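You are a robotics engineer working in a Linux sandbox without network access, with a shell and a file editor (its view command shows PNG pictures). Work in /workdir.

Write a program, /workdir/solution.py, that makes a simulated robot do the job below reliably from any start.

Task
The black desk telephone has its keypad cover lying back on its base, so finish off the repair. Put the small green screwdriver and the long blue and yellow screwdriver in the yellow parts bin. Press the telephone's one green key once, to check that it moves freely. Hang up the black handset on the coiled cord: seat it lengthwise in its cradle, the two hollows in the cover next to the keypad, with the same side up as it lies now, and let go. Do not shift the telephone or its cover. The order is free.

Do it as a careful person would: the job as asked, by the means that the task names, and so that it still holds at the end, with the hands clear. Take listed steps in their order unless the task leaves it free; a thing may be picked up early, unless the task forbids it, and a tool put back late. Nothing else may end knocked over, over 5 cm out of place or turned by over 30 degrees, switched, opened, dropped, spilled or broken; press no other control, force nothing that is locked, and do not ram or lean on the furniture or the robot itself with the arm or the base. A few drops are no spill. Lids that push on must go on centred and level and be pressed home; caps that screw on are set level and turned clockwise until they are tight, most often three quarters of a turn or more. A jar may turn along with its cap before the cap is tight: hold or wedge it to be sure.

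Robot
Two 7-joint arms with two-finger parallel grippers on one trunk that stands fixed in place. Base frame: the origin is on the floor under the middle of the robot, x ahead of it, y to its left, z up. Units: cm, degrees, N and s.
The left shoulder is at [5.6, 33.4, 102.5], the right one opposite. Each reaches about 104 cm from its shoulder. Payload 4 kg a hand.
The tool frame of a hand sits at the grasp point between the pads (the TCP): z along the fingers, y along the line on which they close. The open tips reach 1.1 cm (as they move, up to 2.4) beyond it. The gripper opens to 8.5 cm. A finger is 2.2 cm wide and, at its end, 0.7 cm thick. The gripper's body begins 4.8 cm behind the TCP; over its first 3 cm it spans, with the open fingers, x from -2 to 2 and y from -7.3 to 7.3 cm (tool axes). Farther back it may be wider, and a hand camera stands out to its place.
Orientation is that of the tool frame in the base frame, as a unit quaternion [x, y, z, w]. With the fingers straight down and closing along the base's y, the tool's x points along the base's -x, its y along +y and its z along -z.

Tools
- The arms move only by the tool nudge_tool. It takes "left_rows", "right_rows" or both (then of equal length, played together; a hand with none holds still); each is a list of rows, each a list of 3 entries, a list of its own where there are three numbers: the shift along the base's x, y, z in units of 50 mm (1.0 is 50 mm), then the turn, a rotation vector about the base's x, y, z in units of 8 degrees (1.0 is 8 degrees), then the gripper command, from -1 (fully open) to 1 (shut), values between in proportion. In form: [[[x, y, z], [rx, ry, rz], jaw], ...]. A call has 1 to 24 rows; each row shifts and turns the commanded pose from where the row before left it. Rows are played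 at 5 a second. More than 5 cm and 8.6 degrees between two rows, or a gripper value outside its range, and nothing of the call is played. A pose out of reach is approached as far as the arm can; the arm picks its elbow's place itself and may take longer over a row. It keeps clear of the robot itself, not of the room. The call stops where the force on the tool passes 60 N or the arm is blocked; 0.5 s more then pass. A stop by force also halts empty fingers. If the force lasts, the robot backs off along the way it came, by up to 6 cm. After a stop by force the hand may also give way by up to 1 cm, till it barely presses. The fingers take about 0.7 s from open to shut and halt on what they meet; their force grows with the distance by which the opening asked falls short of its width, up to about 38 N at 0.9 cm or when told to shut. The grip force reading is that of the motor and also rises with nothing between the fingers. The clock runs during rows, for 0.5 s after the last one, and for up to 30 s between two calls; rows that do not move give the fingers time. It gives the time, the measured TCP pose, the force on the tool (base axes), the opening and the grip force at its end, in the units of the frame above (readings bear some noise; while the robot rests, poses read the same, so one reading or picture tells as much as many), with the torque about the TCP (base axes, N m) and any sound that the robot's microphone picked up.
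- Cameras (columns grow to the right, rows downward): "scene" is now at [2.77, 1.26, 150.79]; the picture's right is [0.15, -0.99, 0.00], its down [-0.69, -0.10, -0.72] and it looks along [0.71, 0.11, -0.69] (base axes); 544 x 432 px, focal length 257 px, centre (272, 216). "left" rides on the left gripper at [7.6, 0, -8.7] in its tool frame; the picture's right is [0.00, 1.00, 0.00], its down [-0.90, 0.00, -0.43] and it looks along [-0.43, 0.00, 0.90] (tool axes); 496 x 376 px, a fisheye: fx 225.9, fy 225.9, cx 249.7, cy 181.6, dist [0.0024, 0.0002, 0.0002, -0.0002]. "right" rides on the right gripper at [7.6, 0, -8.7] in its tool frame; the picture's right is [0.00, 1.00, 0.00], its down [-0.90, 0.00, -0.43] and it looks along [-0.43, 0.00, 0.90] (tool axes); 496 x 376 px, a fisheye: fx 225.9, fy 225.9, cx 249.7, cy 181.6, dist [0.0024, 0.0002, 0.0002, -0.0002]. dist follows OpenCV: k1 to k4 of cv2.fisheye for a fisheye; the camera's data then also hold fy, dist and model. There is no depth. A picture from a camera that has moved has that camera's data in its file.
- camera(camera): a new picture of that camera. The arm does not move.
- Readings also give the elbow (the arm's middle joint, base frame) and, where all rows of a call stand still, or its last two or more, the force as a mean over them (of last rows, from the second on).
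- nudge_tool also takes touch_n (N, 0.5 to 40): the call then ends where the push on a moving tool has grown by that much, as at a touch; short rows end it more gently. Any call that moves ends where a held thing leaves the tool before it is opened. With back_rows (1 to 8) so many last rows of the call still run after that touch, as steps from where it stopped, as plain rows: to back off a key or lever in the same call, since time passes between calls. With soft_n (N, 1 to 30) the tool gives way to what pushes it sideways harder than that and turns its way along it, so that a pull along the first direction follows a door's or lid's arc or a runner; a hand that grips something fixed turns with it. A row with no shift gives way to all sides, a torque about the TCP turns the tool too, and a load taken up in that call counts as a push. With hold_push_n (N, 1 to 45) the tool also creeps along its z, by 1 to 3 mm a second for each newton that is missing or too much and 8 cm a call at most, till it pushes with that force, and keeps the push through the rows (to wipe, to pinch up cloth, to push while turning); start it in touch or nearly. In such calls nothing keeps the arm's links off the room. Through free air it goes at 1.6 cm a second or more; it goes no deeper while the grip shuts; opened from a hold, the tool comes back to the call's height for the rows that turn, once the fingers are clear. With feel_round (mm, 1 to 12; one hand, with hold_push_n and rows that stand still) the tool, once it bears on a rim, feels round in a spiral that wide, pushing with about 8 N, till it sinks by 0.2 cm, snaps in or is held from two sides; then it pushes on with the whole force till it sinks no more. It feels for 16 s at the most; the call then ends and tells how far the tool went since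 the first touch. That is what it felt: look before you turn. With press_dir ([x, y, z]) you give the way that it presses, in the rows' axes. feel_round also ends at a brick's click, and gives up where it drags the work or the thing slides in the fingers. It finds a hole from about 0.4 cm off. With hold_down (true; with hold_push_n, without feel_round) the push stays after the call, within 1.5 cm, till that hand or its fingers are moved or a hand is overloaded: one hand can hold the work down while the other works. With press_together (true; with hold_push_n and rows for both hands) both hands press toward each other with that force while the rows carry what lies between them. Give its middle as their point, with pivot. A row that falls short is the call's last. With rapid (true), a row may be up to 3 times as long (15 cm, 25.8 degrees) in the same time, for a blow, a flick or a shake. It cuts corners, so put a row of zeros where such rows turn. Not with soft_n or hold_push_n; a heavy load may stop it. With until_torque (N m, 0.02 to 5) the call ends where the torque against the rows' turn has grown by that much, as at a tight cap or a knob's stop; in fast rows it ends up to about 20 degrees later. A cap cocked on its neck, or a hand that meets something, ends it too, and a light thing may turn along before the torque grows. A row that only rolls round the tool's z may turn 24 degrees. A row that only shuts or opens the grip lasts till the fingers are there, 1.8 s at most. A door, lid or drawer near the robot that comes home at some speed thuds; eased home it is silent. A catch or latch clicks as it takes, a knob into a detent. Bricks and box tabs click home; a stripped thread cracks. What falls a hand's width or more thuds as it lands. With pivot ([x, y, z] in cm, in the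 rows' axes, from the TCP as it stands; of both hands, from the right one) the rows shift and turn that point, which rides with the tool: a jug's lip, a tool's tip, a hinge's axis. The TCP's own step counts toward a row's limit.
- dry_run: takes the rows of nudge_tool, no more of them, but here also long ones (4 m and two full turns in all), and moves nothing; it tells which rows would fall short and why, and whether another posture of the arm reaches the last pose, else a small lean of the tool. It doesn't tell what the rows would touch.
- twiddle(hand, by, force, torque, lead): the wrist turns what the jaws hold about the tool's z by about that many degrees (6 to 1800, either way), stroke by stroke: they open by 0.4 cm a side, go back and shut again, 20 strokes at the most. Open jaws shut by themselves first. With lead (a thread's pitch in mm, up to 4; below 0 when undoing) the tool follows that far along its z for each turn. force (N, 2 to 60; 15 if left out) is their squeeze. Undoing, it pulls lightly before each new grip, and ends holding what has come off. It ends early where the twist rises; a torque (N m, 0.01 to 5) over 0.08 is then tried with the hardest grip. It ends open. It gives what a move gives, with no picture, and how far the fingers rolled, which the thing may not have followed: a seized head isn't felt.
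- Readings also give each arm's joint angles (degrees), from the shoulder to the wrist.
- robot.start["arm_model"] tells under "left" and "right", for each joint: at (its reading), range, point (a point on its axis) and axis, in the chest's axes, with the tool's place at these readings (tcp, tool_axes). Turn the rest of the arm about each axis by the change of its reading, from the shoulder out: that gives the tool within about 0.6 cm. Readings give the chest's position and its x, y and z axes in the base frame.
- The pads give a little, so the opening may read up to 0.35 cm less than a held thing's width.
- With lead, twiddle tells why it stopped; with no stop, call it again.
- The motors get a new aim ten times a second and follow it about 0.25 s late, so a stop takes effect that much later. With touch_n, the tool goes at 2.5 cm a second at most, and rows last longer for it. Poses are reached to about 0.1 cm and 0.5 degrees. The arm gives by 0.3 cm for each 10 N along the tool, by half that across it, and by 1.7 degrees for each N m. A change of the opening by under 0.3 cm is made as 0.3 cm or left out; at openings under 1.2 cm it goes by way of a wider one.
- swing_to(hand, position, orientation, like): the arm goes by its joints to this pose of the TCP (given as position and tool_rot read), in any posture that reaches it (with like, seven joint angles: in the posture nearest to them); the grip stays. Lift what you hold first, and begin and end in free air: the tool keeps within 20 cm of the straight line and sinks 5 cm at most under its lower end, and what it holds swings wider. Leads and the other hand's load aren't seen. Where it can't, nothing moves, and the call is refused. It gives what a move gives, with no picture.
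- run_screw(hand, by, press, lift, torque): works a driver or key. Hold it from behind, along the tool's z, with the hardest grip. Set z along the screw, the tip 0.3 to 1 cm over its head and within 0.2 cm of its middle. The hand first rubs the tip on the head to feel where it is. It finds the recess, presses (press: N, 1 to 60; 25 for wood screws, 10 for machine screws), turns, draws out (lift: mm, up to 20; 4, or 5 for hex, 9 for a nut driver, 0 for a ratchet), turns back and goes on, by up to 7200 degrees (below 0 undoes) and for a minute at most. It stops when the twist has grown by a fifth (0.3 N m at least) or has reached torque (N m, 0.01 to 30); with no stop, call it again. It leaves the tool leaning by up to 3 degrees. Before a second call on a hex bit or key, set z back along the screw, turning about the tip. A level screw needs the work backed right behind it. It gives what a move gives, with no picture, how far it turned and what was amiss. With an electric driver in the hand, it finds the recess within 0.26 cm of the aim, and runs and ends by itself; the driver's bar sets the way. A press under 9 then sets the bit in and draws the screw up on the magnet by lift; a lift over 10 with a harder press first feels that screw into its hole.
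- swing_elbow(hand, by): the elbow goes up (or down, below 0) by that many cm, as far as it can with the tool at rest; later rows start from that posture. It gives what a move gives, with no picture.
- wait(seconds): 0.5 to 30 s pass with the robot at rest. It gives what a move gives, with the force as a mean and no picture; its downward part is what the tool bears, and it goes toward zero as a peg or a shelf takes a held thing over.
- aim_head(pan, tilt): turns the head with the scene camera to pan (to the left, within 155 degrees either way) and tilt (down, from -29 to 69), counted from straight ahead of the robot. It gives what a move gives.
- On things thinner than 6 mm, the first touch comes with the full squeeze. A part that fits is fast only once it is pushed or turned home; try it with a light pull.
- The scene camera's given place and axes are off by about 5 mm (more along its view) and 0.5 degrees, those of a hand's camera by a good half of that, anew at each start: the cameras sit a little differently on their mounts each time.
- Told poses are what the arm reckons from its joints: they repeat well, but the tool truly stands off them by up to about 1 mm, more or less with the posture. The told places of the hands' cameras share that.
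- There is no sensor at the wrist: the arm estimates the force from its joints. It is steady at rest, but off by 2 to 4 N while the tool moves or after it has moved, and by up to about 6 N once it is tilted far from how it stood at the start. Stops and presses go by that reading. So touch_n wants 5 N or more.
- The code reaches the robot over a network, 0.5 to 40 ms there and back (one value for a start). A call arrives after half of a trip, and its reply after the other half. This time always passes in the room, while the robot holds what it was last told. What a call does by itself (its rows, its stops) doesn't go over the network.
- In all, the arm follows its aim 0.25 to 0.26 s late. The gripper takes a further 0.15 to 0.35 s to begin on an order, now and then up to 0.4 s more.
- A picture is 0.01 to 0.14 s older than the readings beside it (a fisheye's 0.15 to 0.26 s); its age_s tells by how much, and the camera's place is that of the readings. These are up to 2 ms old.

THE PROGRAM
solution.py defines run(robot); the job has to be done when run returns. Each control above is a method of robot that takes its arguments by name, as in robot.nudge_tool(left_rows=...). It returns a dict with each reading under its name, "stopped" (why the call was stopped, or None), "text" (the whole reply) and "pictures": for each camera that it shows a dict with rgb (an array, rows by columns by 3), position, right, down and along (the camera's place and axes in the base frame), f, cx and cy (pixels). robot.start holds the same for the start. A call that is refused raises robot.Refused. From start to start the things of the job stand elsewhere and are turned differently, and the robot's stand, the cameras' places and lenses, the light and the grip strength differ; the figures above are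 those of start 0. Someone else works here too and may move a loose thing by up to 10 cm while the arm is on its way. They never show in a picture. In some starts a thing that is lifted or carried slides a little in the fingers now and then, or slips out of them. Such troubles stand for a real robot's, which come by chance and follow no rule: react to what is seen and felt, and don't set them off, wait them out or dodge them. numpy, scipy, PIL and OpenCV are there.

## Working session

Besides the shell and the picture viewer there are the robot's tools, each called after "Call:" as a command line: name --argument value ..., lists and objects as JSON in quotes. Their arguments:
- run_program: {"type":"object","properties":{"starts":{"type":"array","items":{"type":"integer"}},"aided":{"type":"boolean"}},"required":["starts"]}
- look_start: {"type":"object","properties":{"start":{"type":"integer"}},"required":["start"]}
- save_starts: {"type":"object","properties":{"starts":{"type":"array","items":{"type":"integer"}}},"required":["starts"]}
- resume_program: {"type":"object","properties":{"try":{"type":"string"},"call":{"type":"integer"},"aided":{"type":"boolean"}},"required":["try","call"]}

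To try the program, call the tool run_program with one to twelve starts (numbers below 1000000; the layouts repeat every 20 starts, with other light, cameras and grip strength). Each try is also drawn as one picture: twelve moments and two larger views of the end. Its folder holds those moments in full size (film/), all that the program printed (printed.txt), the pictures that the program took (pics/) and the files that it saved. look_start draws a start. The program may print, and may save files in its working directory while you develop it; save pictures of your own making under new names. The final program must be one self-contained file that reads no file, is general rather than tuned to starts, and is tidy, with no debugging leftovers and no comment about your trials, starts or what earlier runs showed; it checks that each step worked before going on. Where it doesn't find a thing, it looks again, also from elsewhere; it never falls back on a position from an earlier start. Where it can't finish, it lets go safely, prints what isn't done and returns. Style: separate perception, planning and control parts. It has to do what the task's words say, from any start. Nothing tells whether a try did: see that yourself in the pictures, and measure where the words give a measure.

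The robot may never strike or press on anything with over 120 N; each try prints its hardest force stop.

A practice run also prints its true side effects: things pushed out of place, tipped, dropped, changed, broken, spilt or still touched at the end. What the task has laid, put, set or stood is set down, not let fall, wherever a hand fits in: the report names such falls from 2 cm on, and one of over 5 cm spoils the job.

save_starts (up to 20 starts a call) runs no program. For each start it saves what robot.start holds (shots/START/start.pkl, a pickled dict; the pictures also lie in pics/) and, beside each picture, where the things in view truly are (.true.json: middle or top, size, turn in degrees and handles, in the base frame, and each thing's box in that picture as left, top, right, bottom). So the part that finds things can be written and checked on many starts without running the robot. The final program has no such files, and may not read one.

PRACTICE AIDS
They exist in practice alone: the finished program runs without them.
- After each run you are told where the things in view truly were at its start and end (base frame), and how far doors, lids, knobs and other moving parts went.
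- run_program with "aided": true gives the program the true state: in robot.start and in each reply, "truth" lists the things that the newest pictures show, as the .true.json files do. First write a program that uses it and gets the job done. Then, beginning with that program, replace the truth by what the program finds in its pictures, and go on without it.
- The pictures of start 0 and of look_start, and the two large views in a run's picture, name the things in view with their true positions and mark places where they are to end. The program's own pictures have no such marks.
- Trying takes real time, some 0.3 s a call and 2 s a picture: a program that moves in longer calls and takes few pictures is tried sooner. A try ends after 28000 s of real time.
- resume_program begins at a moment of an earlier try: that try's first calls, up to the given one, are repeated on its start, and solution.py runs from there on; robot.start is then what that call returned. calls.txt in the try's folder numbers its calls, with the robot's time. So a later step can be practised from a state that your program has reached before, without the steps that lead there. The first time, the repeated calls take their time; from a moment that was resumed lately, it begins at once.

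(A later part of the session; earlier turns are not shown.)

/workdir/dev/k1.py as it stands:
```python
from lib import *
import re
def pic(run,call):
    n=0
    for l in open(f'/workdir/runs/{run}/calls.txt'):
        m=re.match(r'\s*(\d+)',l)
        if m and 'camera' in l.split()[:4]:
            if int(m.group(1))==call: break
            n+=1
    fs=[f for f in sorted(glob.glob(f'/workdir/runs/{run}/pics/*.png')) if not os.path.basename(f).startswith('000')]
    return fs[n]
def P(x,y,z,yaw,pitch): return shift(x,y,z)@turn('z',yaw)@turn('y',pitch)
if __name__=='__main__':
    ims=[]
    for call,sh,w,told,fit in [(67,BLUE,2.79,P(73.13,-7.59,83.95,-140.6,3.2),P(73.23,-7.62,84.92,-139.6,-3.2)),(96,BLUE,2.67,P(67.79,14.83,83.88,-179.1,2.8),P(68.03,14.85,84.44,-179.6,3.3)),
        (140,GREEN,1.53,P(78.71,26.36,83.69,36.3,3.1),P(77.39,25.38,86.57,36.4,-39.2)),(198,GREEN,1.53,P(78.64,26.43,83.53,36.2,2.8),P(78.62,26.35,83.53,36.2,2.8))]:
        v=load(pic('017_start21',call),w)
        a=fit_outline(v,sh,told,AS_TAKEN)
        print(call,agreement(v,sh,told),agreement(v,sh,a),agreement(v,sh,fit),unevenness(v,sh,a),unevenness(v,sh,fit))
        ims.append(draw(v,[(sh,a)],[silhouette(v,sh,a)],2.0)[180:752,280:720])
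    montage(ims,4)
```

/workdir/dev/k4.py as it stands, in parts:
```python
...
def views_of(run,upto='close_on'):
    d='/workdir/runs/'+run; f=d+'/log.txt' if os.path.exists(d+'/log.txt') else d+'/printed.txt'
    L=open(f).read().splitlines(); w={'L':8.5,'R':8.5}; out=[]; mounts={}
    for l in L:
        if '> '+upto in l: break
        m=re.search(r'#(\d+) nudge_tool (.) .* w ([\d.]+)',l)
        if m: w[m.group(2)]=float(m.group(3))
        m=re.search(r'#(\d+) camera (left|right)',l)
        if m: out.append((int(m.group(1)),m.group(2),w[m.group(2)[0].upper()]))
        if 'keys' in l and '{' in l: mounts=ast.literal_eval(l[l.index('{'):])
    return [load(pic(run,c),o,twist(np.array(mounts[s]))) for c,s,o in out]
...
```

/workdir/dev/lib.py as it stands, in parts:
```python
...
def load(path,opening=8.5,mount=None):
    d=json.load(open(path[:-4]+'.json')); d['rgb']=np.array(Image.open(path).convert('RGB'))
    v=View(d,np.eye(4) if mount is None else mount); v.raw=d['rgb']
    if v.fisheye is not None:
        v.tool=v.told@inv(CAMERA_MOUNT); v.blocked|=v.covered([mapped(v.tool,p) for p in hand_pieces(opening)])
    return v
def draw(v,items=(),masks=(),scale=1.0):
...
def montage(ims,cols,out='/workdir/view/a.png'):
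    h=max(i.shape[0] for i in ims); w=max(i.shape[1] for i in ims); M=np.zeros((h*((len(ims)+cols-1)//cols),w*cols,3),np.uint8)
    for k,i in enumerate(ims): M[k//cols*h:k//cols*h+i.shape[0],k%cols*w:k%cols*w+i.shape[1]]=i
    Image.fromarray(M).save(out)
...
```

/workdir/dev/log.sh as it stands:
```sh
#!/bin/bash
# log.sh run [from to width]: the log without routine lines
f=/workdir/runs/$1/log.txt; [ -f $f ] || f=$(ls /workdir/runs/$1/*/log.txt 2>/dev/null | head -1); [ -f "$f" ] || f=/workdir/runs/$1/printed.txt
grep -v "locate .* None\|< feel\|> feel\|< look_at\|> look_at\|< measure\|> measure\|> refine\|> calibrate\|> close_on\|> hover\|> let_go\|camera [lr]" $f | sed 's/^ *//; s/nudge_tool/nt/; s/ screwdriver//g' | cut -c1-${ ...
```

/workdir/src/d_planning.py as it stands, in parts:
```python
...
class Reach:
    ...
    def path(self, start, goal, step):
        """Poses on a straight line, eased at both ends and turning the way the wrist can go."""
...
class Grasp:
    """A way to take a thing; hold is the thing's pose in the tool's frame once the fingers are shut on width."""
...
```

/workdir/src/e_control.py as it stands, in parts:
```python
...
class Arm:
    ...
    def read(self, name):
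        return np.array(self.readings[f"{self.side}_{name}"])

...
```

View /workdir/view/a.png

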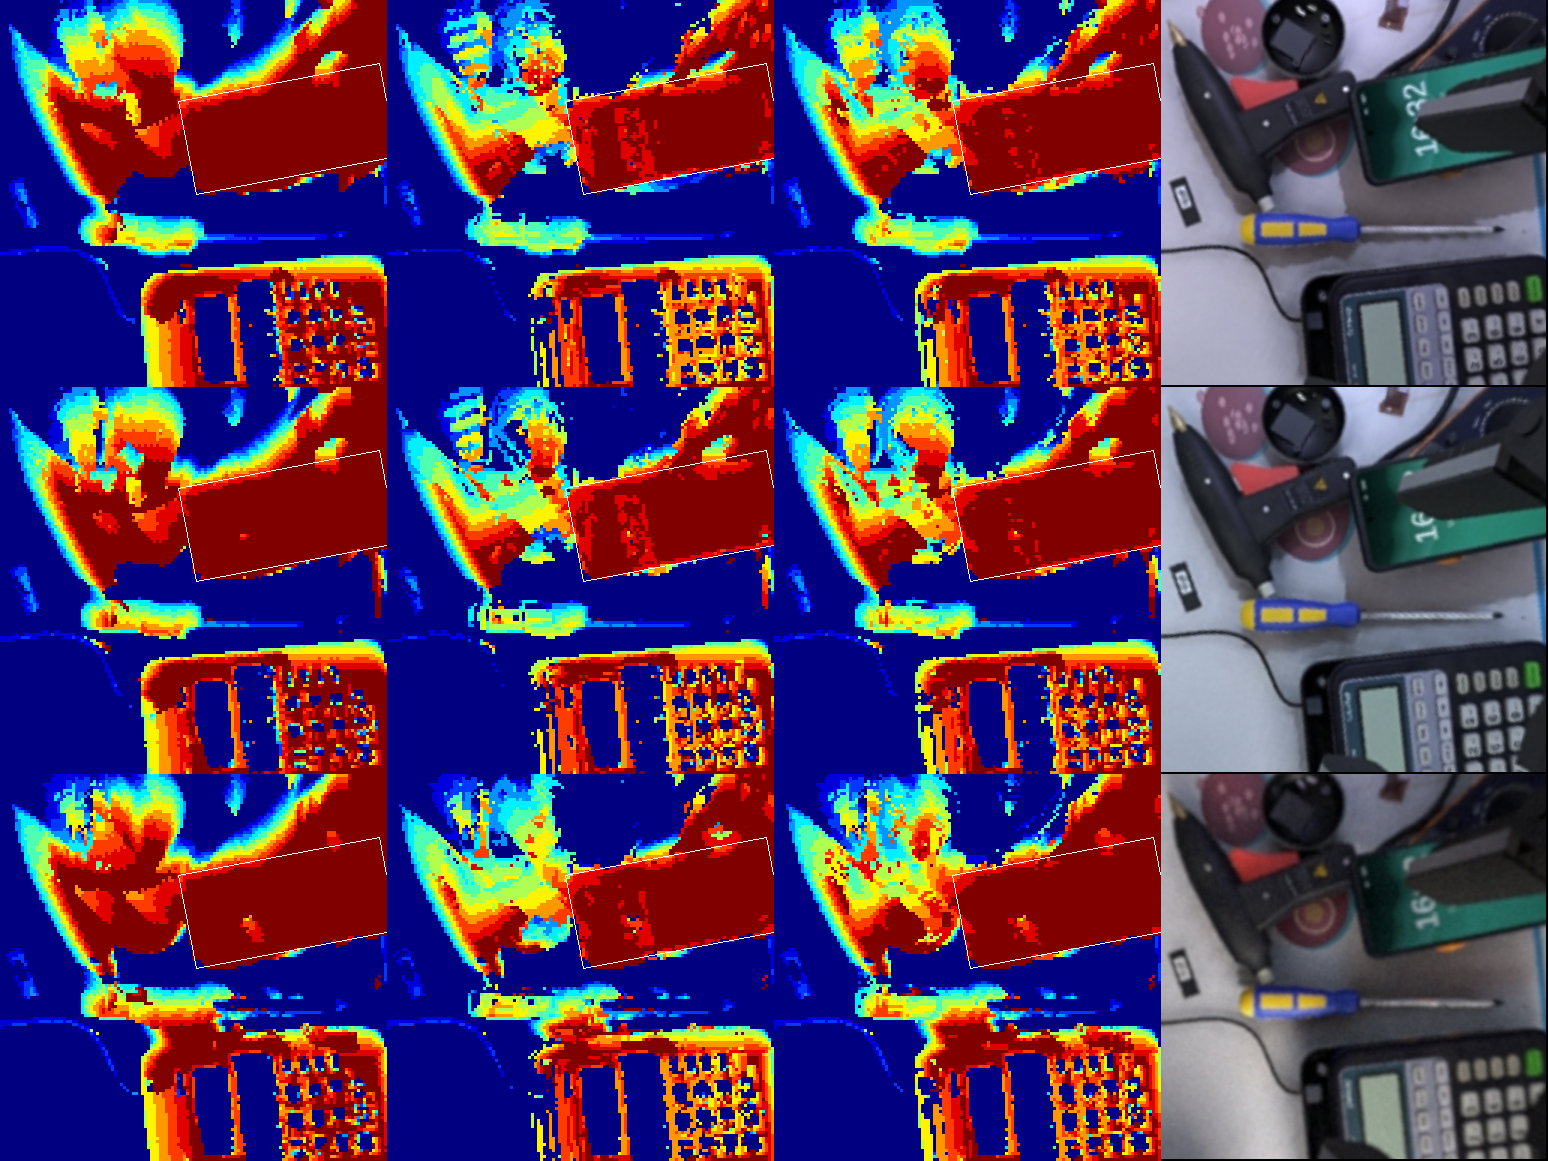

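```bash
cd /workdir && dev/log.sh 019_start39 1 400 170 | grep -v "locate\|swing_\|phone (" | awk '/stow blue/{p=1} /hang_up/{p=0} p' | grep -v "check_bin\|> carry\|> find\|refine" | cut -c1-165 | head -90
```

```text
> stow blue
in bin []
> pick_up blue function
#50 nt R t=125 rows 3 at [78.52, -3.56, 95.99] F [1.1, -0.1, 0.8] w 4.24 j3 -1
#51 nt R t=127 rows 6 at [78.56, -3.49, 86.04] F [-0.1, 1.2, 1.4] w 4.24 j3 -1
#54 nt R t=131 rows 1 at [78.55, -3.48, 85.95] F [0.1, 0.9, 0.8] w 4.24 j3 -1
< hover_over Grasp('right', -7.3, 180, 18) open 4.2 cost 1.20 tool (78.50 -3.53 77.88|yaw 36.6 pitch -17.8)
#55 nt R t=135 rows 21 at [78.53, -3.5, 77.9] F [-0.2, 1.0, 4.0] w 4.24 j3 -2 | blue  [-7.1, 0.1, -0.2] span 4.0
#58 nt R t=137 rows 1 at [78.53, -3.51, 77.9] F [-0.2, 1.0, 3.5] w 4.24 j3 -2 | blue  [-7.1, 0.0, -0.2] span 4.0
#59 nt R t=139 rows 3 at [78.54, -3.55, 77.94] F [-1.0, 0.7, 3.1] w 2.81 j3 -2 | blue  [-7.1, 0.0, -0.2] span 4.0
< close_on True
#60 nt R t=141 rows 7 at [78.5, -3.47, 85.9] F [-0.5, 1.5, -1.4] w 2.81 j3 -2 | blue  [-7.1, -0.1, -0.2] span 4.0
fit_held [0.2s] told (73.09 -7.55 83.86|yaw -141.1 pitch 3.1) fitted (73.25 -7.44 83.88|yaw -140.6 pitch 3.1) rel (-0.20 0.01 -0.00|yaw 0.5 pitch -0.0) fit 0.89
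> lower_into_bin 3.50
into_bin Placement(inf tool (57.74 31.16 78.57|yaw -165.3 pitch -17.8) thing (64.10 32.86 76.62|yaw 11.6 pitch 3.0))
< lower_into_bin False
> hand_over
plan_onto_table [2.5s] Placement(3.70 tool (75.54 13.37 78.45|yaw 109.5 pitch -17.5) thing (77.74 7.16 75.90|yaw -75.0 pitch 3.0))
> lay_on_table (75.54 13.37 78.45|yaw 109.5 pitch -17.5)
#63 nt R t=148 rows 15 at [75.5, 13.44, 86.54] F [-0.3, -0.4, -1.4] w 2.81 j3 -10 | blue  [-7.0, -0.1, -0.1] span 5.1
#64 nt R t=153 rows 21 at [75.53, 13.42, 78.48] F [-1.3, 0.9, 0.6] w 2.81 j3 -10 | green [3.0, -5.3, 2.3] span 2.1 | blue  [-6.9, -0.0, -0.2] span 5.1
#65 nt R t=155 rows 3 at [75.53, 13.42, 78.49] F [-1.3, 0.8, 1.4] w 4.48 j3 -10 | green [3.0, -5.3, 2.3] span 2.1 | blue  [-7.2, 0.3, 0.4] span 3.9
#66 nt R t=157 rows 11 at [75.49, 13.38, 89.98] F [-0.3, 0.8, 0.1] w 4.48 j3 -10
#67 nt R t=159 rows 3 at [75.5, 13.43, 97.56] F [-0.4, -0.1, 2.1] w 4.48 j3 -9
#68 nt R t=160 rows 3 at [75.5, 13.4, 97.59] F [-0.6, 1.1, 1.3] w 8.48 j3 -9
in bin []
> pick_up blue function
#79 nt L t=190 rows 3 at [77.11, 10.99, 96.03] F [0.4, -1.2, -0.3] w 3.69 j3 -2
#80 nt L t=191 rows 6 at [77.08, 10.94, 85.76] F [-1.0, 0.1, 0.6] w 3.69 j3 -2 | blue  [1.7, 0.6, 10.3] span 3.9
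#83 nt L t=195 rows 1 at [76.94, 10.95, 85.77] F [-0.6, 0.5, -0.2] w 3.69 j3 -2 | blue  [1.8, 0.5, 10.4] span 3.9
< hover_over Grasp('left', -3.6, 0, 12) open 3.7 cost 0.53 tool (77.04 10.99 77.71|yaw -76.9 pitch -12.0)
#84 nt L t=200 rows 21 at [76.99, 10.9, 77.71] F [-0.7, 0.3, 0.2] w 3.69 j3 -2 | green [-6.7, 5.4, 0.3] span 2.1 | blue  [3.4, -0.0, 2.5] span 3.9
#87 nt L t=202 rows 1 at [77.0, 10.91, 77.74] F [-0.7, 0.3, 0.2] w 3.69 j3 -2 | green [-6.7, 5.4, 0.3] span 2.1 | blue  [3.4, -0.0, 2.5] span 3.9
#88 nt L t=203 rows 3 at [77.02, 11.0, 77.72] F [0.0, -0.4, 0.0] w 2.16 j3 -2 | green [-6.6, 5.4, 0.3] span 2.1 | blue  [3.5, 0.2, 2.5] span 3.8
< close_on True
#89 nt L t=205 rows 7 at [76.96, 10.95, 85.79] F [0.4, -0.2, -1.2] w 2.16 j3 -2 | blue  [3.5, 0.2, 2.5] span 4.0
fit_held [0.2s] told (77.99 7.16 83.92|yaw -76.3 pitch 3.2) fitted (77.89 7.00 83.91|yaw -77.0 pitch 3.2) rel (0.12 -0.14 0.00|yaw -0.7 pitch 0.0) fit 1.00
> lower_into_bin 4.50
into_bin Placement(0.86 tool (60.81 31.89 78.68|yaw 11.2 pitch -11.4) thing (64.61 33.42 76.93|yaw 15.5 pitch 3.0))
#92 nt L t=208 rows 4 at [76.96, 10.92, 91.11] F [-0.4, -0.9, -1.2] w 2.16 j3 -3 | blue  [3.5, 0.2, 2.6] span 3.6
#93 nt L t=212 rows 18 at [63.06, 27.9, 92.33] F [0.8, 0.3, -0.4] w 2.16 j3 28 | blue  [3.4, 0.1, 2.5] span 6.4
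#95 nt L t=215 rows 5 at [60.23, 31.27, 92.53] F [-0.6, -0.7, 0.5] w 2.16 j3 27 | blue  [3.4, 0.1, 2.5] span 4.4
fit_held [0.1s] told (64.03 32.81 90.77|yaw 15.4 pitch 3.0) fitted (63.97 32.78 90.76|yaw 15.3 pitch 3.0) rel (-0.07 -0.02 0.00|yaw -0.1 pitch -0.0) fit 1.00
into_bin Placement(0.88 tool (60.94 31.70 78.68|yaw 11.2 pitch -11.4) thing (64.68 33.18 76.93|yaw 15.3 pitch 3.0))
#99 nt L t=218 rows 1 at [60.42, 31.15, 92.54] F [0.5, 0.7, -0.4] w 2.16 j3 16 | blue  [3.4, 0.1, 2.5] span 4.5
#100 nt L t=222 rows 16 at [60.41, 31.16, 86.66] F [1.0, -0.3, 0.5] w 2.16 j3 16 | blue  [3.4, 0.1, 2.5] span 4.5
#101 nt L t=223 rows 2 at [60.89, 31.68, 86.78] F [-0.8, -0.1, 0.4] w 2.16 j3 16 | blue  [3.4, 0.1, 2.5] span 4.5
#102 nt L t=228 rows 21 at [60.85, 31.67, 78.78] F [1.6, -0.3, 1.2] w 2.16 j3 16 | blue  [3.4, 0.1, 2.5] span 4.5
#103 nt L t=229 rows 3 at [60.86, 31.67, 78.78] F [1.5, -0.3, 2.0] w 3.92 j3 16 | blue  [3.7, 0.1, 3.5] span 4.0
#104 nt L t=233 rows 16 at [60.86, 31.67, 97.01] F [0.5, -0.2, 1.4] w 3.92 j3 16
#105 nt L t=235 rows 3 at [60.86, 31.67, 96.99] F [0.5, -0.2, 1.4] w 8.53 j3 16
< lower_into_bin True
in bin ['blue']
> stow green
in bin ['blue']
> pick_up green function
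#117 nt L t=263 rows 3 at [69.8, 12.3, 95.37] F [-1.4, -0.9, -0.1] w 2.96 j3 1
#118 nt L t=265 rows 6 at [69.86, 12.33, 85.69] F [-0.7, 0.8, 0.9] w 2.96 j3 -0 | green [-6.5, -0.0, 8.5] span 2.1
#121 nt L t=270 rows 1 at [69.86, 12.33, 85.67] F [-0.6, 0.7, 0.8] w 2.96 j3 -0 | green [-6.5, -0.0, 8.5] span 2.1
< hover_over Grasp('left', -4.2, 180, 18) open 3.0 cost 0.85 tool (69.85 12.33 77.65|yaw -96.9 pitch -18.0)
#122 nt L t=274 rows 21 at [69.9, 12.35, 77.61] F [0.0, 0.3, 1.9] w 2.96 j3 0 | green [-4.0, 0.0, 0.8] span 2.1
#125 nt L t=276 rows 1 at [69.89, 12.35, 77.61] F [-0.1, 0.4, 1.6] w 2.96 j3 0 | green [-4.0, 0.0, 0.8] span 2.1
#126 nt L t=278 rows 3 at [69.9, 12.37, 77.74] F [-0.4, 0.1, 1.7] w 1.52 j3 0 | green [-4.0, 0.0, 0.9] span 2.1
< close_on True
#127 nt L t=280 rows 7 at [69.85, 12.4, 85.7] F [-0.6, -0.7, -0.1] w 1.52 j3 0 | green [-4.1, 0.1, 0.9] span 2.0
fit_held [0.2s] told (70.29 15.99 83.68|yaw 82.8 pitch 2.8) fitted (70.20 15.90 83.68|yaw 81.4 pitch 2.8) rel (-0.10 0.09 0.00|yaw -1.5 pitch -0.0) fit 0.95
> lower_into_bin 3.50
into_bin Placement(0.22 tool (66.46 32.44 78.13|yaw -83.1 pitch -18.0) thing (65.94 35.92 76.12|yaw 95.3 pitch 3.0))
#130 nt L t=283 rows 4 at [69.9, 12.34, 91.45] F [-1.7, 0.8, -0.5] w 1.52 j3 0 | green [-4.1, 0.0, 1.0] span 2.1
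#131 nt L t=286 rows 11 at [66.42, 32.41, 92.05] F [-1.0, -1.1, -0.4] w 1.52 j3 2 | green [-4.1, 0.1, 0.9] span 2.1
fit_held [0.2s] told (65.92 35.89 89.97|yaw 95.3 pitch 2.9) fitted (65.91 35.89 89.97|yaw 93.8 pitch 2.9) rel (0.00 0.01 -0.00|yaw -1.5 pitch 0.0) fit 0.98
into_bin Placement(0.24 tool (66.48 32.30 78.14|yaw -81.7 pitch -18.0) thing (65.86 35.76 76.13|yaw 95.1 pitch 3.0))
#134 nt L t=288 rows 1 at [66.44, 32.3, 92.0] F [-1.2, 0.4, -0.4] w 1.52 j3 3 | green [-4.1, 0.0, 0.9] span 2.1
#135 nt L t=292 rows 16 at [66.51, 32.26, 86.18] F [-0.5, -0.2, 0.4] w 1.52 j3 2 | green [-4.1, 0.1, 0.9] span 2.1 | blue  [-4.5, 1.3, 9.0] span 4.0
#136 nt L t=297 rows 21 at [66.52, 32.33, 79.27] F [-0.9, 0.7, 1.2] w 1.52 j3 2 STOPPED row 21 (left hand): the force on the tool changed by as much as  | green [-4.
#137 nt L t=298 rows 3 at [66.48, 32.26, 79.26] F [-0.9, 0.9, 0.2] w 3.20 j3 2 | green [-3.2, -0.9, 0.9] span 4.2 | blue  [-2.4, 1.4, 2.4] span 4.0
#138 nt L t=302 rows 15 at [66.5, 32.35, 95.5] F [-0.7, -1.0, 0.2] w 3.20 j3 2
#139 nt L t=304 rows 3 at [66.5, 32.25, 95.47] F [-0.7, -1.3, 0.2] w 8.53 j3 2
< lower_into_bin True
in bin ['green', 'blue']
```

```bash
cd /workdir && dev/log.sh 019_start24 1 400 190 | grep "hover_over\|STOPPED\|fit_held\|into_bin P\|in bin\|onto_table\|heard\|lay_anew" | cut -c1-190 | head -60; dev/log.sh 019_start20 1 400 190 | grep "hover_over\|STOPPED\|into_bin P\|in bin\|onto_table\|heard\|lay_anew" | cut -c1-150
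```

```text
#34 nt R t=94 rows 3 at [64.95, -7.84, 80.95] F [-1.1, -1.5, 2.2] w 0.00 j3 0 heard: click
in bin []
< hover_over Grasp('right', -5.7, 180, 24) open 3.5 cost 1.97 tool (80.54 -1.22 77.90|yaw 35.6 pitch -23.8)
fit_held [0.2s] told (76.53 -4.09 83.83|yaw -140.6 pitch 3.3) fitted (76.55 -3.93 83.84|yaw -141.0 pitch 3.3) rel (-0.11 -0.11 0.00|yaw -0.4 pitch -0.0) fit 0.99
into_bin Placement(inf tool (62.63 34.61 78.32|yaw -166.3 pitch -23.9) thing (67.33 35.66 76.30|yaw 11.7 pitch 3.0))
plan_onto_table [0.8s] Placement(3.18 tool (74.34 19.61 78.48|yaw -7.6 pitch -22.6) thing (69.52 20.28 75.90|yaw 180.0 pitch 3.0))
in bin []
< hover_over Grasp('left', -5.7, 180, 12) open 4.1 cost 0.07 tool (75.06 21.64 77.53|yaw 3.6 pitch -12.0)
fit_held [0.1s] told (69.63 21.26 83.86|yaw -176.4 pitch 2.9) fitted (69.89 21.29 83.87|yaw -176.9 pitch 2.9) rel (-0.26 -0.02 -0.00|yaw -0.4 pitch -0.0) fit 1.00
into_bin Placement(1.10 tool (66.01 32.50 78.35|yaw -106.4 pitch -11.9) thing (67.56 37.41 76.75|yaw 74.8 pitch 3.0))
fit_held [0.2s] told (67.08 36.83 90.46|yaw 74.8 pitch 2.9) fitted (67.15 36.81 90.48|yaw 74.5 pitch 2.9) rel (0.00 -0.07 0.00|yaw -0.2 pitch -0.0) fit 1.00
into_bin Placement(1.08 tool (65.99 32.48 78.35|yaw -106.1 pitch -12.0) thing (67.59 37.38 76.76|yaw 74.8 pitch 3.0))
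in bin ['blue']
in bin ['blue']
< hover_over Grasp('left', -4.2, 0, 6) open 3.0 cost 1.50 tool (64.10 17.26 77.65|yaw -130.8 pitch -6.0)
#126 nt L t=276 rows 7 at [64.07, 17.26, 82.37] F [-0.4, 0.4, 0.2] w 0.00 j3 -3 STOPPED row 5 (left hand): the held thing left the tool; the commanded p | green [3.7, -0.1, 7.2] span 2.1
in bin ['blue']
< hover_over Grasp('left', -4.2, 0, 6) open 2.4 cost 1.93 tool (64.58 17.05 77.65|yaw -129.9 pitch -6.0)
#149 nt L t=330 rows 7 at [64.61, 16.97, 82.91] F [-0.4, 1.9, 0.7] w 0.00 j3 -1 STOPPED row 5 (left hand): the held thing left the tool; the commanded p | green [3.0, 1.3, 7.6] span 2.7
in bin ['blue']
< hover_over Grasp('left', -4.2, 0, 6) open 3.0 cost 1.36 tool (64.60 18.00 77.65|yaw -130.8 pitch -6.0)
fit_held [0.2s] told (61.85 14.53 83.64|yaw -130.6 pitch 2.8) fitted (61.66 14.27 83.62|yaw -130.3 pitch 2.8) rel (0.32 0.02 0.00|yaw 0.2 pitch 0.0) fit 0.94
into_bin Placement(0.96 tool (68.07 36.98 78.12|yaw 79.2 pitch -6.0) thing (69.16 41.56 76.09|yaw 78.5 pitch 3.0))
fit_held [0.1s] told (68.95 41.30 89.85|yaw 78.0 pitch 2.9) fitted (68.92 41.27 89.85|yaw 77.9 pitch 2.9) rel (-0.04 0.02 -0.00|yaw -0.1 pitch 0.0) fit 0.96
into_bin Placement(0.97 tool (68.11 37.01 78.12|yaw 79.3 pitch -6.0) thing (69.17 41.55 76.08|yaw 78.5 pitch 3.0))
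#187 nt L t=413 rows 21 at [68.18, 36.96, 79.41] F [-1.6, 1.3, 1.8] w 1.48 j3 16 STOPPED row 21 (left hand): the force on the tool changed by as much as  | green [4.4, -0.1, 2.8] span 3.0 | 
in bin ['green', 'blue']
< hover_over Grasp('left', 0.0, 0, 18) open 7.0 cost 0.14 tool (48.03 21.37 78.68|yaw -104.4 pitch -18.0)
fit_held [0.4s] told (48.06 21.11 85.97|yaw -104.3 pitch -0.1) fitted (48.05 21.09 85.97|yaw -104.0 pitch -0.1) rel (0.02 -0.00 -0.00|yaw 0.3 pitch 0.0) fit 0.93
fit_held [0.5s] told (52.63 11.71 88.78|yaw 45.1 pitch -5.0) fitted (52.65 11.68 88.78|yaw 45.5 pitch -5.0) rel (0.00 -0.04 0.00|yaw 0.5 pitch 0.0) fit 0.97
#228 nt L t=490 rows 3 at [60.16, 3.76, 81.61] F [0.2, 1.0, -1.2] w 4.44 j3 25 heard: click | telep [-0.5, -0.1, 1.8] span 5.7
#34 nt R t=91 rows 3 at [68.43, -11.25, 80.91] F [1.6, -0.1, 3.9] w 0.00 j3 1 heard: click
in bin []
< hover_over Grasp('right', -5.7, 180, 30) open 4.8 cost 2.10 tool (84.44 -5.36 77.89|yaw 35.2 pitch -29.7)
into_bin Placement(inf tool (66.51 31.98 78.31|yaw -175.1 pitch -29.8) thing (70.67 32.86 76.34|yaw 11.7 pitch 3.0))
plan_onto_table [1.2s] Placement(4.14 tool (81.08 13.07 78.53|yaw -14.1 pitch -27.1) thing (76.83 13.51 75.90|yaw 180.0 pitch 3.0))
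in bin []
< hover_over Grasp('left', -5.7, 180, 18) open 4.1 cost 0.15 tool (81.76 14.04 77.57|yaw -1.1 pitch -18.0)
into_bin Placement(1.22 tool (75.58 35.62 78.23|yaw 16.3 pitch -18.0) thing (70.70 34.03 76.58|yaw -164.2 pitch 3.0))
into_bin Placement(1.39 tool (75.54 35.58 78.24|yaw 17.4 pitch -17.9) thing (70.68 34.04 76.59|yaw -164.2 pitch 3.0))
in bin ['blue']
in bin ['blue']
< hover_over Grasp('left', -1.2, 0, 6) open 3.0 cost 1.11 tool (76.77 17.40 77.53|yaw 22.9 pitch -6.0)
into_bin Placement(0.27 tool (68.49 28.76 78.28|yaw 9.1 pitch -5.8) thing (69.82 28.61 76.41|yaw 7.0 pitch 3.0))
into_bin Placement(0.25 tool (68.56 28.50 78.28|yaw 9.6 pitch -5.7) thing (69.77 28.31 76.42|yaw 7.0 pitch 3.0))
in bin ['green', 'blue']
< hover_over Grasp('left', 0.0, 0, 18) open 7.0 cost 0.14 tool (51.35 17.86 78.68|yaw -104.7 pitch -18.0)
#177 nt L t=355 rows 3 at [63.56, 0.36, 81.31] F [1.3, 0.7, 3.4] w 4.49 j3 21 heard: click | telep [-0.4, 0.1, 1.6] span 5.8
```

```bash
cd /workdir && grep -n "locate blue\|camera\|in bin" runs/019_start39/log.txt | sed 's/  */ /g' | sed -n '38,60p'; sed 's/^ *//' runs/019_start24/log.txt | grep "^#1[12][0-9] nudge\|^#14[0-9] nudge\|^#1[67][0-9] nudge" | cut -c1-200 | sed 's/nudge_tool//'; cd dev; python - <<'E'
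from k1 import *
ims=[load(pic('019_start24',c)).raw for c in (119,123,146,169,174)] if 0 else []
import re
L=open('/workdir/runs/019_start24/log.txt').read()
cs=[int(c) for c in re.findall(r'#(\d+) camera',L)]
cs=[c for c in cs if 117<c<180]; print(cs)
montage([draw(load(pic('019_start24',c))) for c in cs if c in (cs[0],cs[1],cs[4],cs[6],cs[-2],cs[-1])],3)
E
```

```text
213: locate blue screwdriver (64.79 33.66 76.20|yaw 14.7 pitch 3.0)
215: in bin ['blue screwdriver']
220: #113 camera left
226: #116 camera left
233: #120 camera left
243: #124 camera left
249: #129 camera left
258: #133 camera left
280: #142 camera left
282: locate blue screwdriver (64.80 33.64 76.20|yaw 14.7 pitch 3.0)
284: in bin ['green screwdriver', 'blue screwdriver']
290: #145 camera left
293: locate blue screwdriver (65.18 33.70 76.20|yaw 11.2 pitch 3.0)
298: #148 camera left
305: #152 camera left
315: #156 camera left
321: #161 camera left
330: #167 camera left
361: #185 camera left
#116  L t=260 rows 3 at [64.06, 17.26, 95.54] F [-0.8, -0.5, -0.4] w 2.96 j3 -2
#117  L t=262 rows 6 at [64.19, 17.42, 85.64] F [-0.2, 0.7, -0.2] w 2.96 j3 -2 | green [3.8, 0.6, 10.5] span 2.1
#120  L t=266 rows 1 at [64.15, 17.22, 85.68] F [-0.9, 1.0, 0.1] w 2.96 j3 -2 | green [3.6, 0.8, 10.5] span 2.1
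#121  L t=271 rows 21 at [64.13, 17.23, 77.75] F [0.8, 0.3, 2.7] w 2.96 j3 -2 | green [4.4, 0.2, 2.6] span 2.1
#124  L t=273 rows 1 at [64.13, 17.23, 77.74] F [1.0, -0.1, 3.3] w 2.96 j3 -2 | green [4.4, 0.2, 2.6] span 2.1
#125  L t=274 rows 3 at [64.14, 17.31, 77.75] F [-0.4, 2.6, 3.4] w 1.57 j3 -2 | green [4.5, 0.1, 2.5] span 2.0
#126  L t=276 rows 7 at [64.07, 17.26, 82.37] F [-0.4, 0.4, 0.2] w 0.00 j3 -3 STOPPED row 5 (left hand): the held thing left the tool; the commanded p | green [3.7, -0.1, 7.2] span 2.1
#128  L t=279 rows 3 at [64.1, 17.25, 82.4] F [0.0, 0.8, 1.5] w 3.19 j3 -3 | green [3.8, -0.1, 7.2] span 2.1
#129  L t=282 rows 12 at [64.04, 17.28, 95.57] F [0.6, 0.9, -1.8] w 3.19 j3 -4
#140  L t=314 rows 3 at [64.59, 17.08, 95.61] F [0.4, 1.3, 0.7] w 2.41 j3 -2
#141  L t=316 rows 6 at [64.62, 17.16, 85.65] F [-0.2, -0.1, 0.6] w 2.41 j3 -2 | green [3.6, 0.7, 10.5] span 2.1
#144  L t=321 rows 1 at [64.55, 17.0, 85.66] F [0.0, -0.4, 0.4] w 2.41 j3 -2 | green [3.5, 0.8, 10.5] span 2.1
#145  L t=326 rows 21 at [64.6, 17.01, 77.78] F [0.2, 0.9, 1.5] w 2.41 j3 -2 | green [4.4, 0.3, 2.6] span 2.1
#148  L t=329 rows 3 at [64.58, 17.05, 77.79] F [-0.3, 1.9, 3.9] w 1.57 j3 -2 | green [4.4, 0.1, 2.6] span 2.0
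#149  L t=330 rows 7 at [64.61, 16.97, 82.91] F [-0.4, 1.9, 0.7] w 0.00 j3 -1 STOPPED row 5 (left hand): the held thing left the tool; the commanded p | green [3.0, 1.3, 7.6] span 2.7
#163  L t=370 rows 3 at [64.55, 18.04, 95.56] F [-0.3, 0.1, -0.8] w 2.93 j3 -3
#164  L t=371 rows 6 at [64.58, 18.15, 85.69] F [-0.9, 0.9, -0.5] w 2.93 j3 -2 | green [3.6, 0.6, 10.5] span 2.7
#167  L t=375 rows 1 at [64.57, 17.97, 85.67] F [-0.7, 1.3, 0.4] w 2.93 j3 -2 | green [3.5, 0.7, 10.5] span 2.7
#168  L t=380 rows 21 at [64.63, 17.93, 77.73] F [-1.7, 1.4, 3.0] w 2.93 j3 -3 | green [4.3, 0.2, 2.6] span 2.7
#171  L t=382 rows 1 at [64.63, 17.93, 77.73] F [-1.4, 1.2, 3.8] w 2.93 j3 -3 | green [4.3, 0.2, 2.6] span 2.7
#172  L t=384 rows 3 at [64.53, 18.08, 77.75] F [-2.6, 2.1, 4.0] w 1.51 j3 -3 | green [4.4, 0.0, 2.5] span 2.5
#173  L t=386 rows 7 at [64.63, 17.93, 85.66] F [0.2, 1.6, -1.2] w 1.48 j3 -2 | green [4.5, 0.1, 2.8] span 3.0
#176  L t=388 rows 4 at [64.57, 17.96, 91.45] F [0.8, 1.4, 0.4] w 1.48 j3 -3 | green [4.4, 0.0, 2.7] span 2.9
#177  L t=393 rows 18 at [65.83, 25.54, 91.74] F [-1.7, 0.7, 0.6] w 1.48 j3 19 | green [4.3, 0.1, 2.8] span 3.6
#178  L t=397 rows 18 at [67.45, 34.71, 91.89] F [0.4, 0.1, 0.3] w 1.48 j3 45 | green [4.3, -0.0, 2.8] span 3.0
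[119, 123, 133, 136, 139, 143, 147, 156, 159, 162, 166, 170, 175]
```

View /workdir/view/a.png

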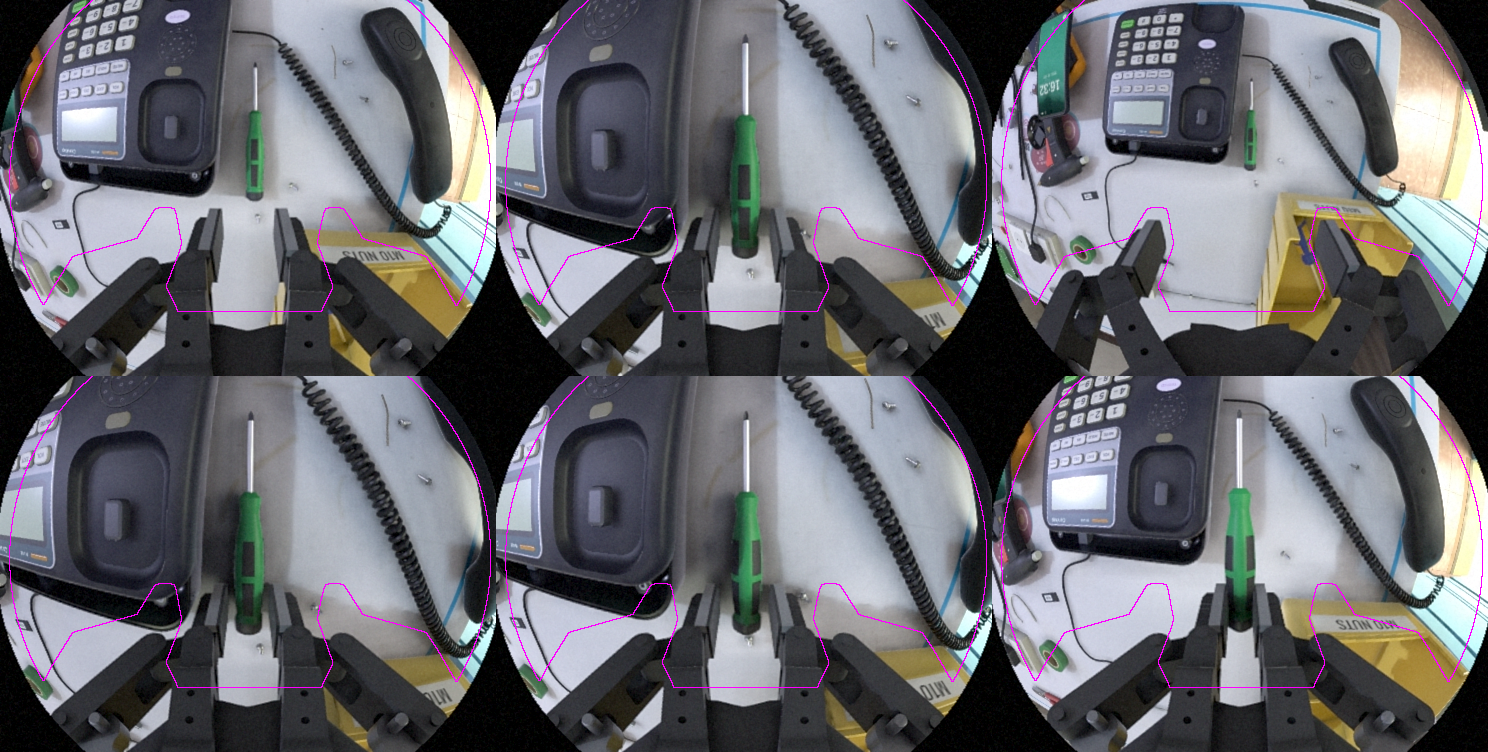

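```bash
cd /workdir && cat > dev/slides.py <<'E'
import sys,re
for run in sys.argv[1:]:
    import os
    d='/workdir/runs/'+run; f=d+'/log.txt' if os.path.exists(d+'/log.txt') else d+'/printed.txt'
    cur=None; out=[]; style=''
    for l in open(f):
        m=re.search(r'> close_on (\w+).*Grasp(\(.*?\))',l)
        if m: name={'handset':'telep'}.get(m.group(1),m.group(1)); style=m.group(2); cur=None
        m=re.search(r'#(\d+) nudge_tool . .* at \[(.*?)\].* w ([\d.]+)',l)
        if m: last=l
        if '< close_on True' in l: cur=[]; out.append((name,style,cur)); l=last; m=re.search(r'#(\d+) nudge_tool . .* at \[(.*?)\].* w ([\d.]+)',l)
        if '> let_go' in l: cur=None
        if cur is not None and m:
            t=re.search(r'\| %s *\[(.*?)\]'%name,l)
            v=t.group(1).replace(' ','') if t else '-'
            cur.append(('OUT ' if 'left the tool' in l else '')+v)
    print(run)
    for n,s,c in out:
        c=[x for k,x in enumerate(c) if k==0 or x!=c[k-1]]
        print('  ',n,s,' '.join(c[:7]),'...',c[-1])
E
python dev/slides.py 019_start20 019_start24 019_start39 017_start21 017_start23 017_start25 019_start30
```

```text
019_start20
   blue ('right', -5.7, 180, 30) -4.8,0.5,-0.7 -4.7,0.2,-0.6 -4.8,0.3,-0.6 ... -4.8,0.3,-0.6
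   blue ('left', -5.7, 180, 18) -5.3,0.1,0.0 -5.4,0.1,0.0 -5.4,0.1,-0.1 -5.4,0.1,0.0 -5.4,0.0,0.0 -5.4,0.1,0.0 -5.4,0.1,0.1 ... -5.4,0.1,-0.0
   green ('left', -1.2, 0, 6) 1.3,0.1,2.0 1.3,0.0,1.9 1.2,0.1,1.9 1.2,0.1,2.0 1.2,0.1,1.9 ... 1.2,0.1,1.9
   telep ('left', 0.0, 0, 18) -0.3,-0.1,1.6 -0.3,-0.1,1.7 -0.3,0.0,1.6 -0.4,0.1,1.6 -0.4,0.2,1.6 -0.4,0.1,1.6 -0.4,0.0,1.6 ... -
019_start24
   blue ('right', -5.7, 180, 24) -5.3,0.0,-0.2 -5.3,0.0,-0.1 -5.2,-0.0,-0.1 -5.2,0.0,-0.2 ... -5.2,0.0,-0.2
   blue ('left', -5.7, 180, 12) -5.8,-0.0,0.6 -5.7,-0.0,0.7 -5.7,0.1,0.6 -5.6,0.0,0.6 -5.6,0.1,0.7 -5.6,0.0,0.7 ... -5.6,0.0,0.7
   green ('left', -4.2, 0, 6) 4.5,0.1,2.5 OUT 3.7,-0.1,7.2 ... OUT 3.7,-0.1,7.2
   green ('left', -4.2, 0, 6) 4.4,0.1,2.6 OUT 3.0,1.3,7.6 ... OUT 3.0,1.3,7.6
   green ('left', -4.2, 0, 6) 4.4,0.0,2.5 4.5,0.1,2.8 4.4,0.0,2.7 4.3,0.1,2.8 4.3,-0.0,2.8 4.3,-0.1,2.8 4.4,-0.1,2.7 ... 4.4,-0.1,2.8
   telep ('left', 0.0, 0, 18) -0.3,0.1,1.7 -0.4,0.1,1.7 -0.4,-0.1,1.7 -0.5,-0.0,1.8 -0.4,-0.1,1.8 -0.4,-0.1,1.7 -0.4,-0.1,1.8 ... -
019_start39
   blue ('right', -7.3, 180, 18) -7.1,0.0,-0.2 -7.1,-0.1,-0.2 -7.0,-0.1,-0.1 -6.9,-0.0,-0.2 ... -6.9,-0.0,-0.2
   blue ('left', -3.6, 0, 12) 3.5,0.2,2.5 3.5,0.2,2.6 3.4,0.1,2.5 ... 3.4,0.1,2.5
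   green ('left', -4.2, 180, 18) -4.0,0.0,0.9 -4.1,0.1,0.9 -4.1,0.0,1.0 -4.1,0.1,0.9 -4.1,0.0,0.9 -4.1,0.1,0.9 ... -4.1,0.1,0.9
   telep ('left', 0.0, 0, 18) -0.3,0.1,1.7 -0.4,0.1,1.8 -0.5,0.1,1.8 -0.5,-0.0,1.7 -0.5,-0.1,1.7 -0.4,-0.1,1.7 -0.4,-0.1,1.8 ... -
017_start21
   blue ('right', -7.3, 180, 18) -7.1,0.1,-0.2 -7.1,0.0,-0.2 -7.1,0.1,-0.2 -6.9,0.2,-0.9 ... -6.9,0.2,-0.9
   blue ('left', -5.7, 180, 12) -5.7,-0.1,0.5 -5.7,-0.1,0.6 -5.7,-0.1,0.5 -5.8,-0.1,1.0 -5.8,-0.0,1.0 -5.7,-0.1,0.7 ... -5.7,-0.1,0.7
   green ('left', -1.2, 0, 6) 1.3,0.0,2.0 1.3,0.1,2.1 1.3,0.0,2.0 ... 1.3,0.0,2.0
   green ('left', -1.2, 0, 6) 1.2,-0.1,2.1 1.3,0.0,2.1 1.2,-0.0,2.0 ... 1.2,-0.0,2.0
   green ('left', -2.2, 0, 6) 2.2,-0.1,2.2 2.2,-0.0,2.1 2.3,0.0,2.2 2.3,0.1,2.1 2.2,-0.0,2.2 2.2,0.0,2.1 2.3,0.0,2.1 ... 2.2,0.0,2.1
   telep ('left', 0.0, 0, 18) -0.4,0.0,1.6 -0.5,0.1,1.7 -0.5,-0.0,1.7 -0.4,0.0,1.6 -0.5,0.0,1.6 -0.5,0.0,1.7 -0.5,0.0,1.6 ... -
017_start23
   blue ('right', -6.5, 180, 30) -5.7,0.1,-0.7 -5.8,0.0,-0.7 -5.8,0.1,-0.8 -5.7,0.0,-0.8 -5.8,0.1,-0.7 -5.8,0.1,-0.8 -5.8,0.0,-0.8 ... -5.7,0.1,-0.8
   green ('right', -4.2, 0, 12) 4.2,0.0,2.9 4.1,-0.1,3.0 4.2,-0.0,2.9 4.2,0.0,2.9 4.2,-0.1,2.9 4.2,0.0,2.9 4.2,0.0,3.0 ... 4.1,0.0,3.0
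   telep ('right', 0.0, 0, 12) -0.1,-0.0,1.7 -0.1,0.0,1.8 -0.2,-0.0,1.8 -0.2,-0.1,1.8 -0.2,-0.0,1.8 -0.2,-0.0,1.7 -0.2,-0.0,1.8 ... -
017_start25
   blue ('right', -7.3, 0, -18) 7.2,-0.1,-0.3 7.1,-0.1,-0.3 7.1,-0.2,-0.3 7.2,-0.0,-0.3 7.2,-0.1,-0.3 7.1,-0.1,-0.3 7.2,-0.1,-0.3 ... 7.2,-0.1,-0.3
   blue ('left', -5.7, 180, 12) -5.5,0.0,0.6 -5.5,-0.0,0.5 -5.6,0.0,0.6 -5.6,-0.1,0.5 -5.6,-0.1,0.6 -5.6,-0.1,0.5 -5.7,-0.1,0.6 ... -5.7,-0.1,0.6
   green ('left', -1.2, 0, 6) 1.4,0.1,2.1 1.4,0.0,2.1 1.4,-0.1,2.1 1.4,-0.0,2.1 1.4,-0.1,2.1 1.4,-0.0,2.1 ... 1.4,-0.0,2.1
   telep ('left', 0.0, 0, 18) -0.3,-0.1,1.7 -0.4,-0.0,1.7 -0.3,0.0,1.7 -0.4,0.1,1.7 -0.4,0.1,1.6 -0.4,0.0,1.7 -0.4,0.1,1.7 ... -
019_start30
   blue ('right', -3.6, 180, 36) -3.1,0.1,0.5 -3.2,0.1,0.7 -3.2,0.0,0.6 -3.2,-0.0,0.7 -3.2,0.1,0.7 -3.1,0.1,0.7 -3.2,0.1,0.7 ... -3.1,0.2,0.6
   green ('left', -1.2, 0, 12) 1.4,0.1,2.2 1.3,0.1,2.2 1.4,0.1,2.3 1.3,0.0,2.3 1.3,0.1,2.2 1.3,-0.0,2.2 1.3,0.0,2.3 ... 1.3,0.0,2.3
   telep ('left', 0.0, 0, 18) -0.4,0.1,1.6 -0.3,0.0,1.7 -0.4,0.0,1.6 -0.5,-0.0,1.6 -0.5,0.0,1.6 -0.5,0.0,1.7 -0.4,0.0,1.6 ... -
```

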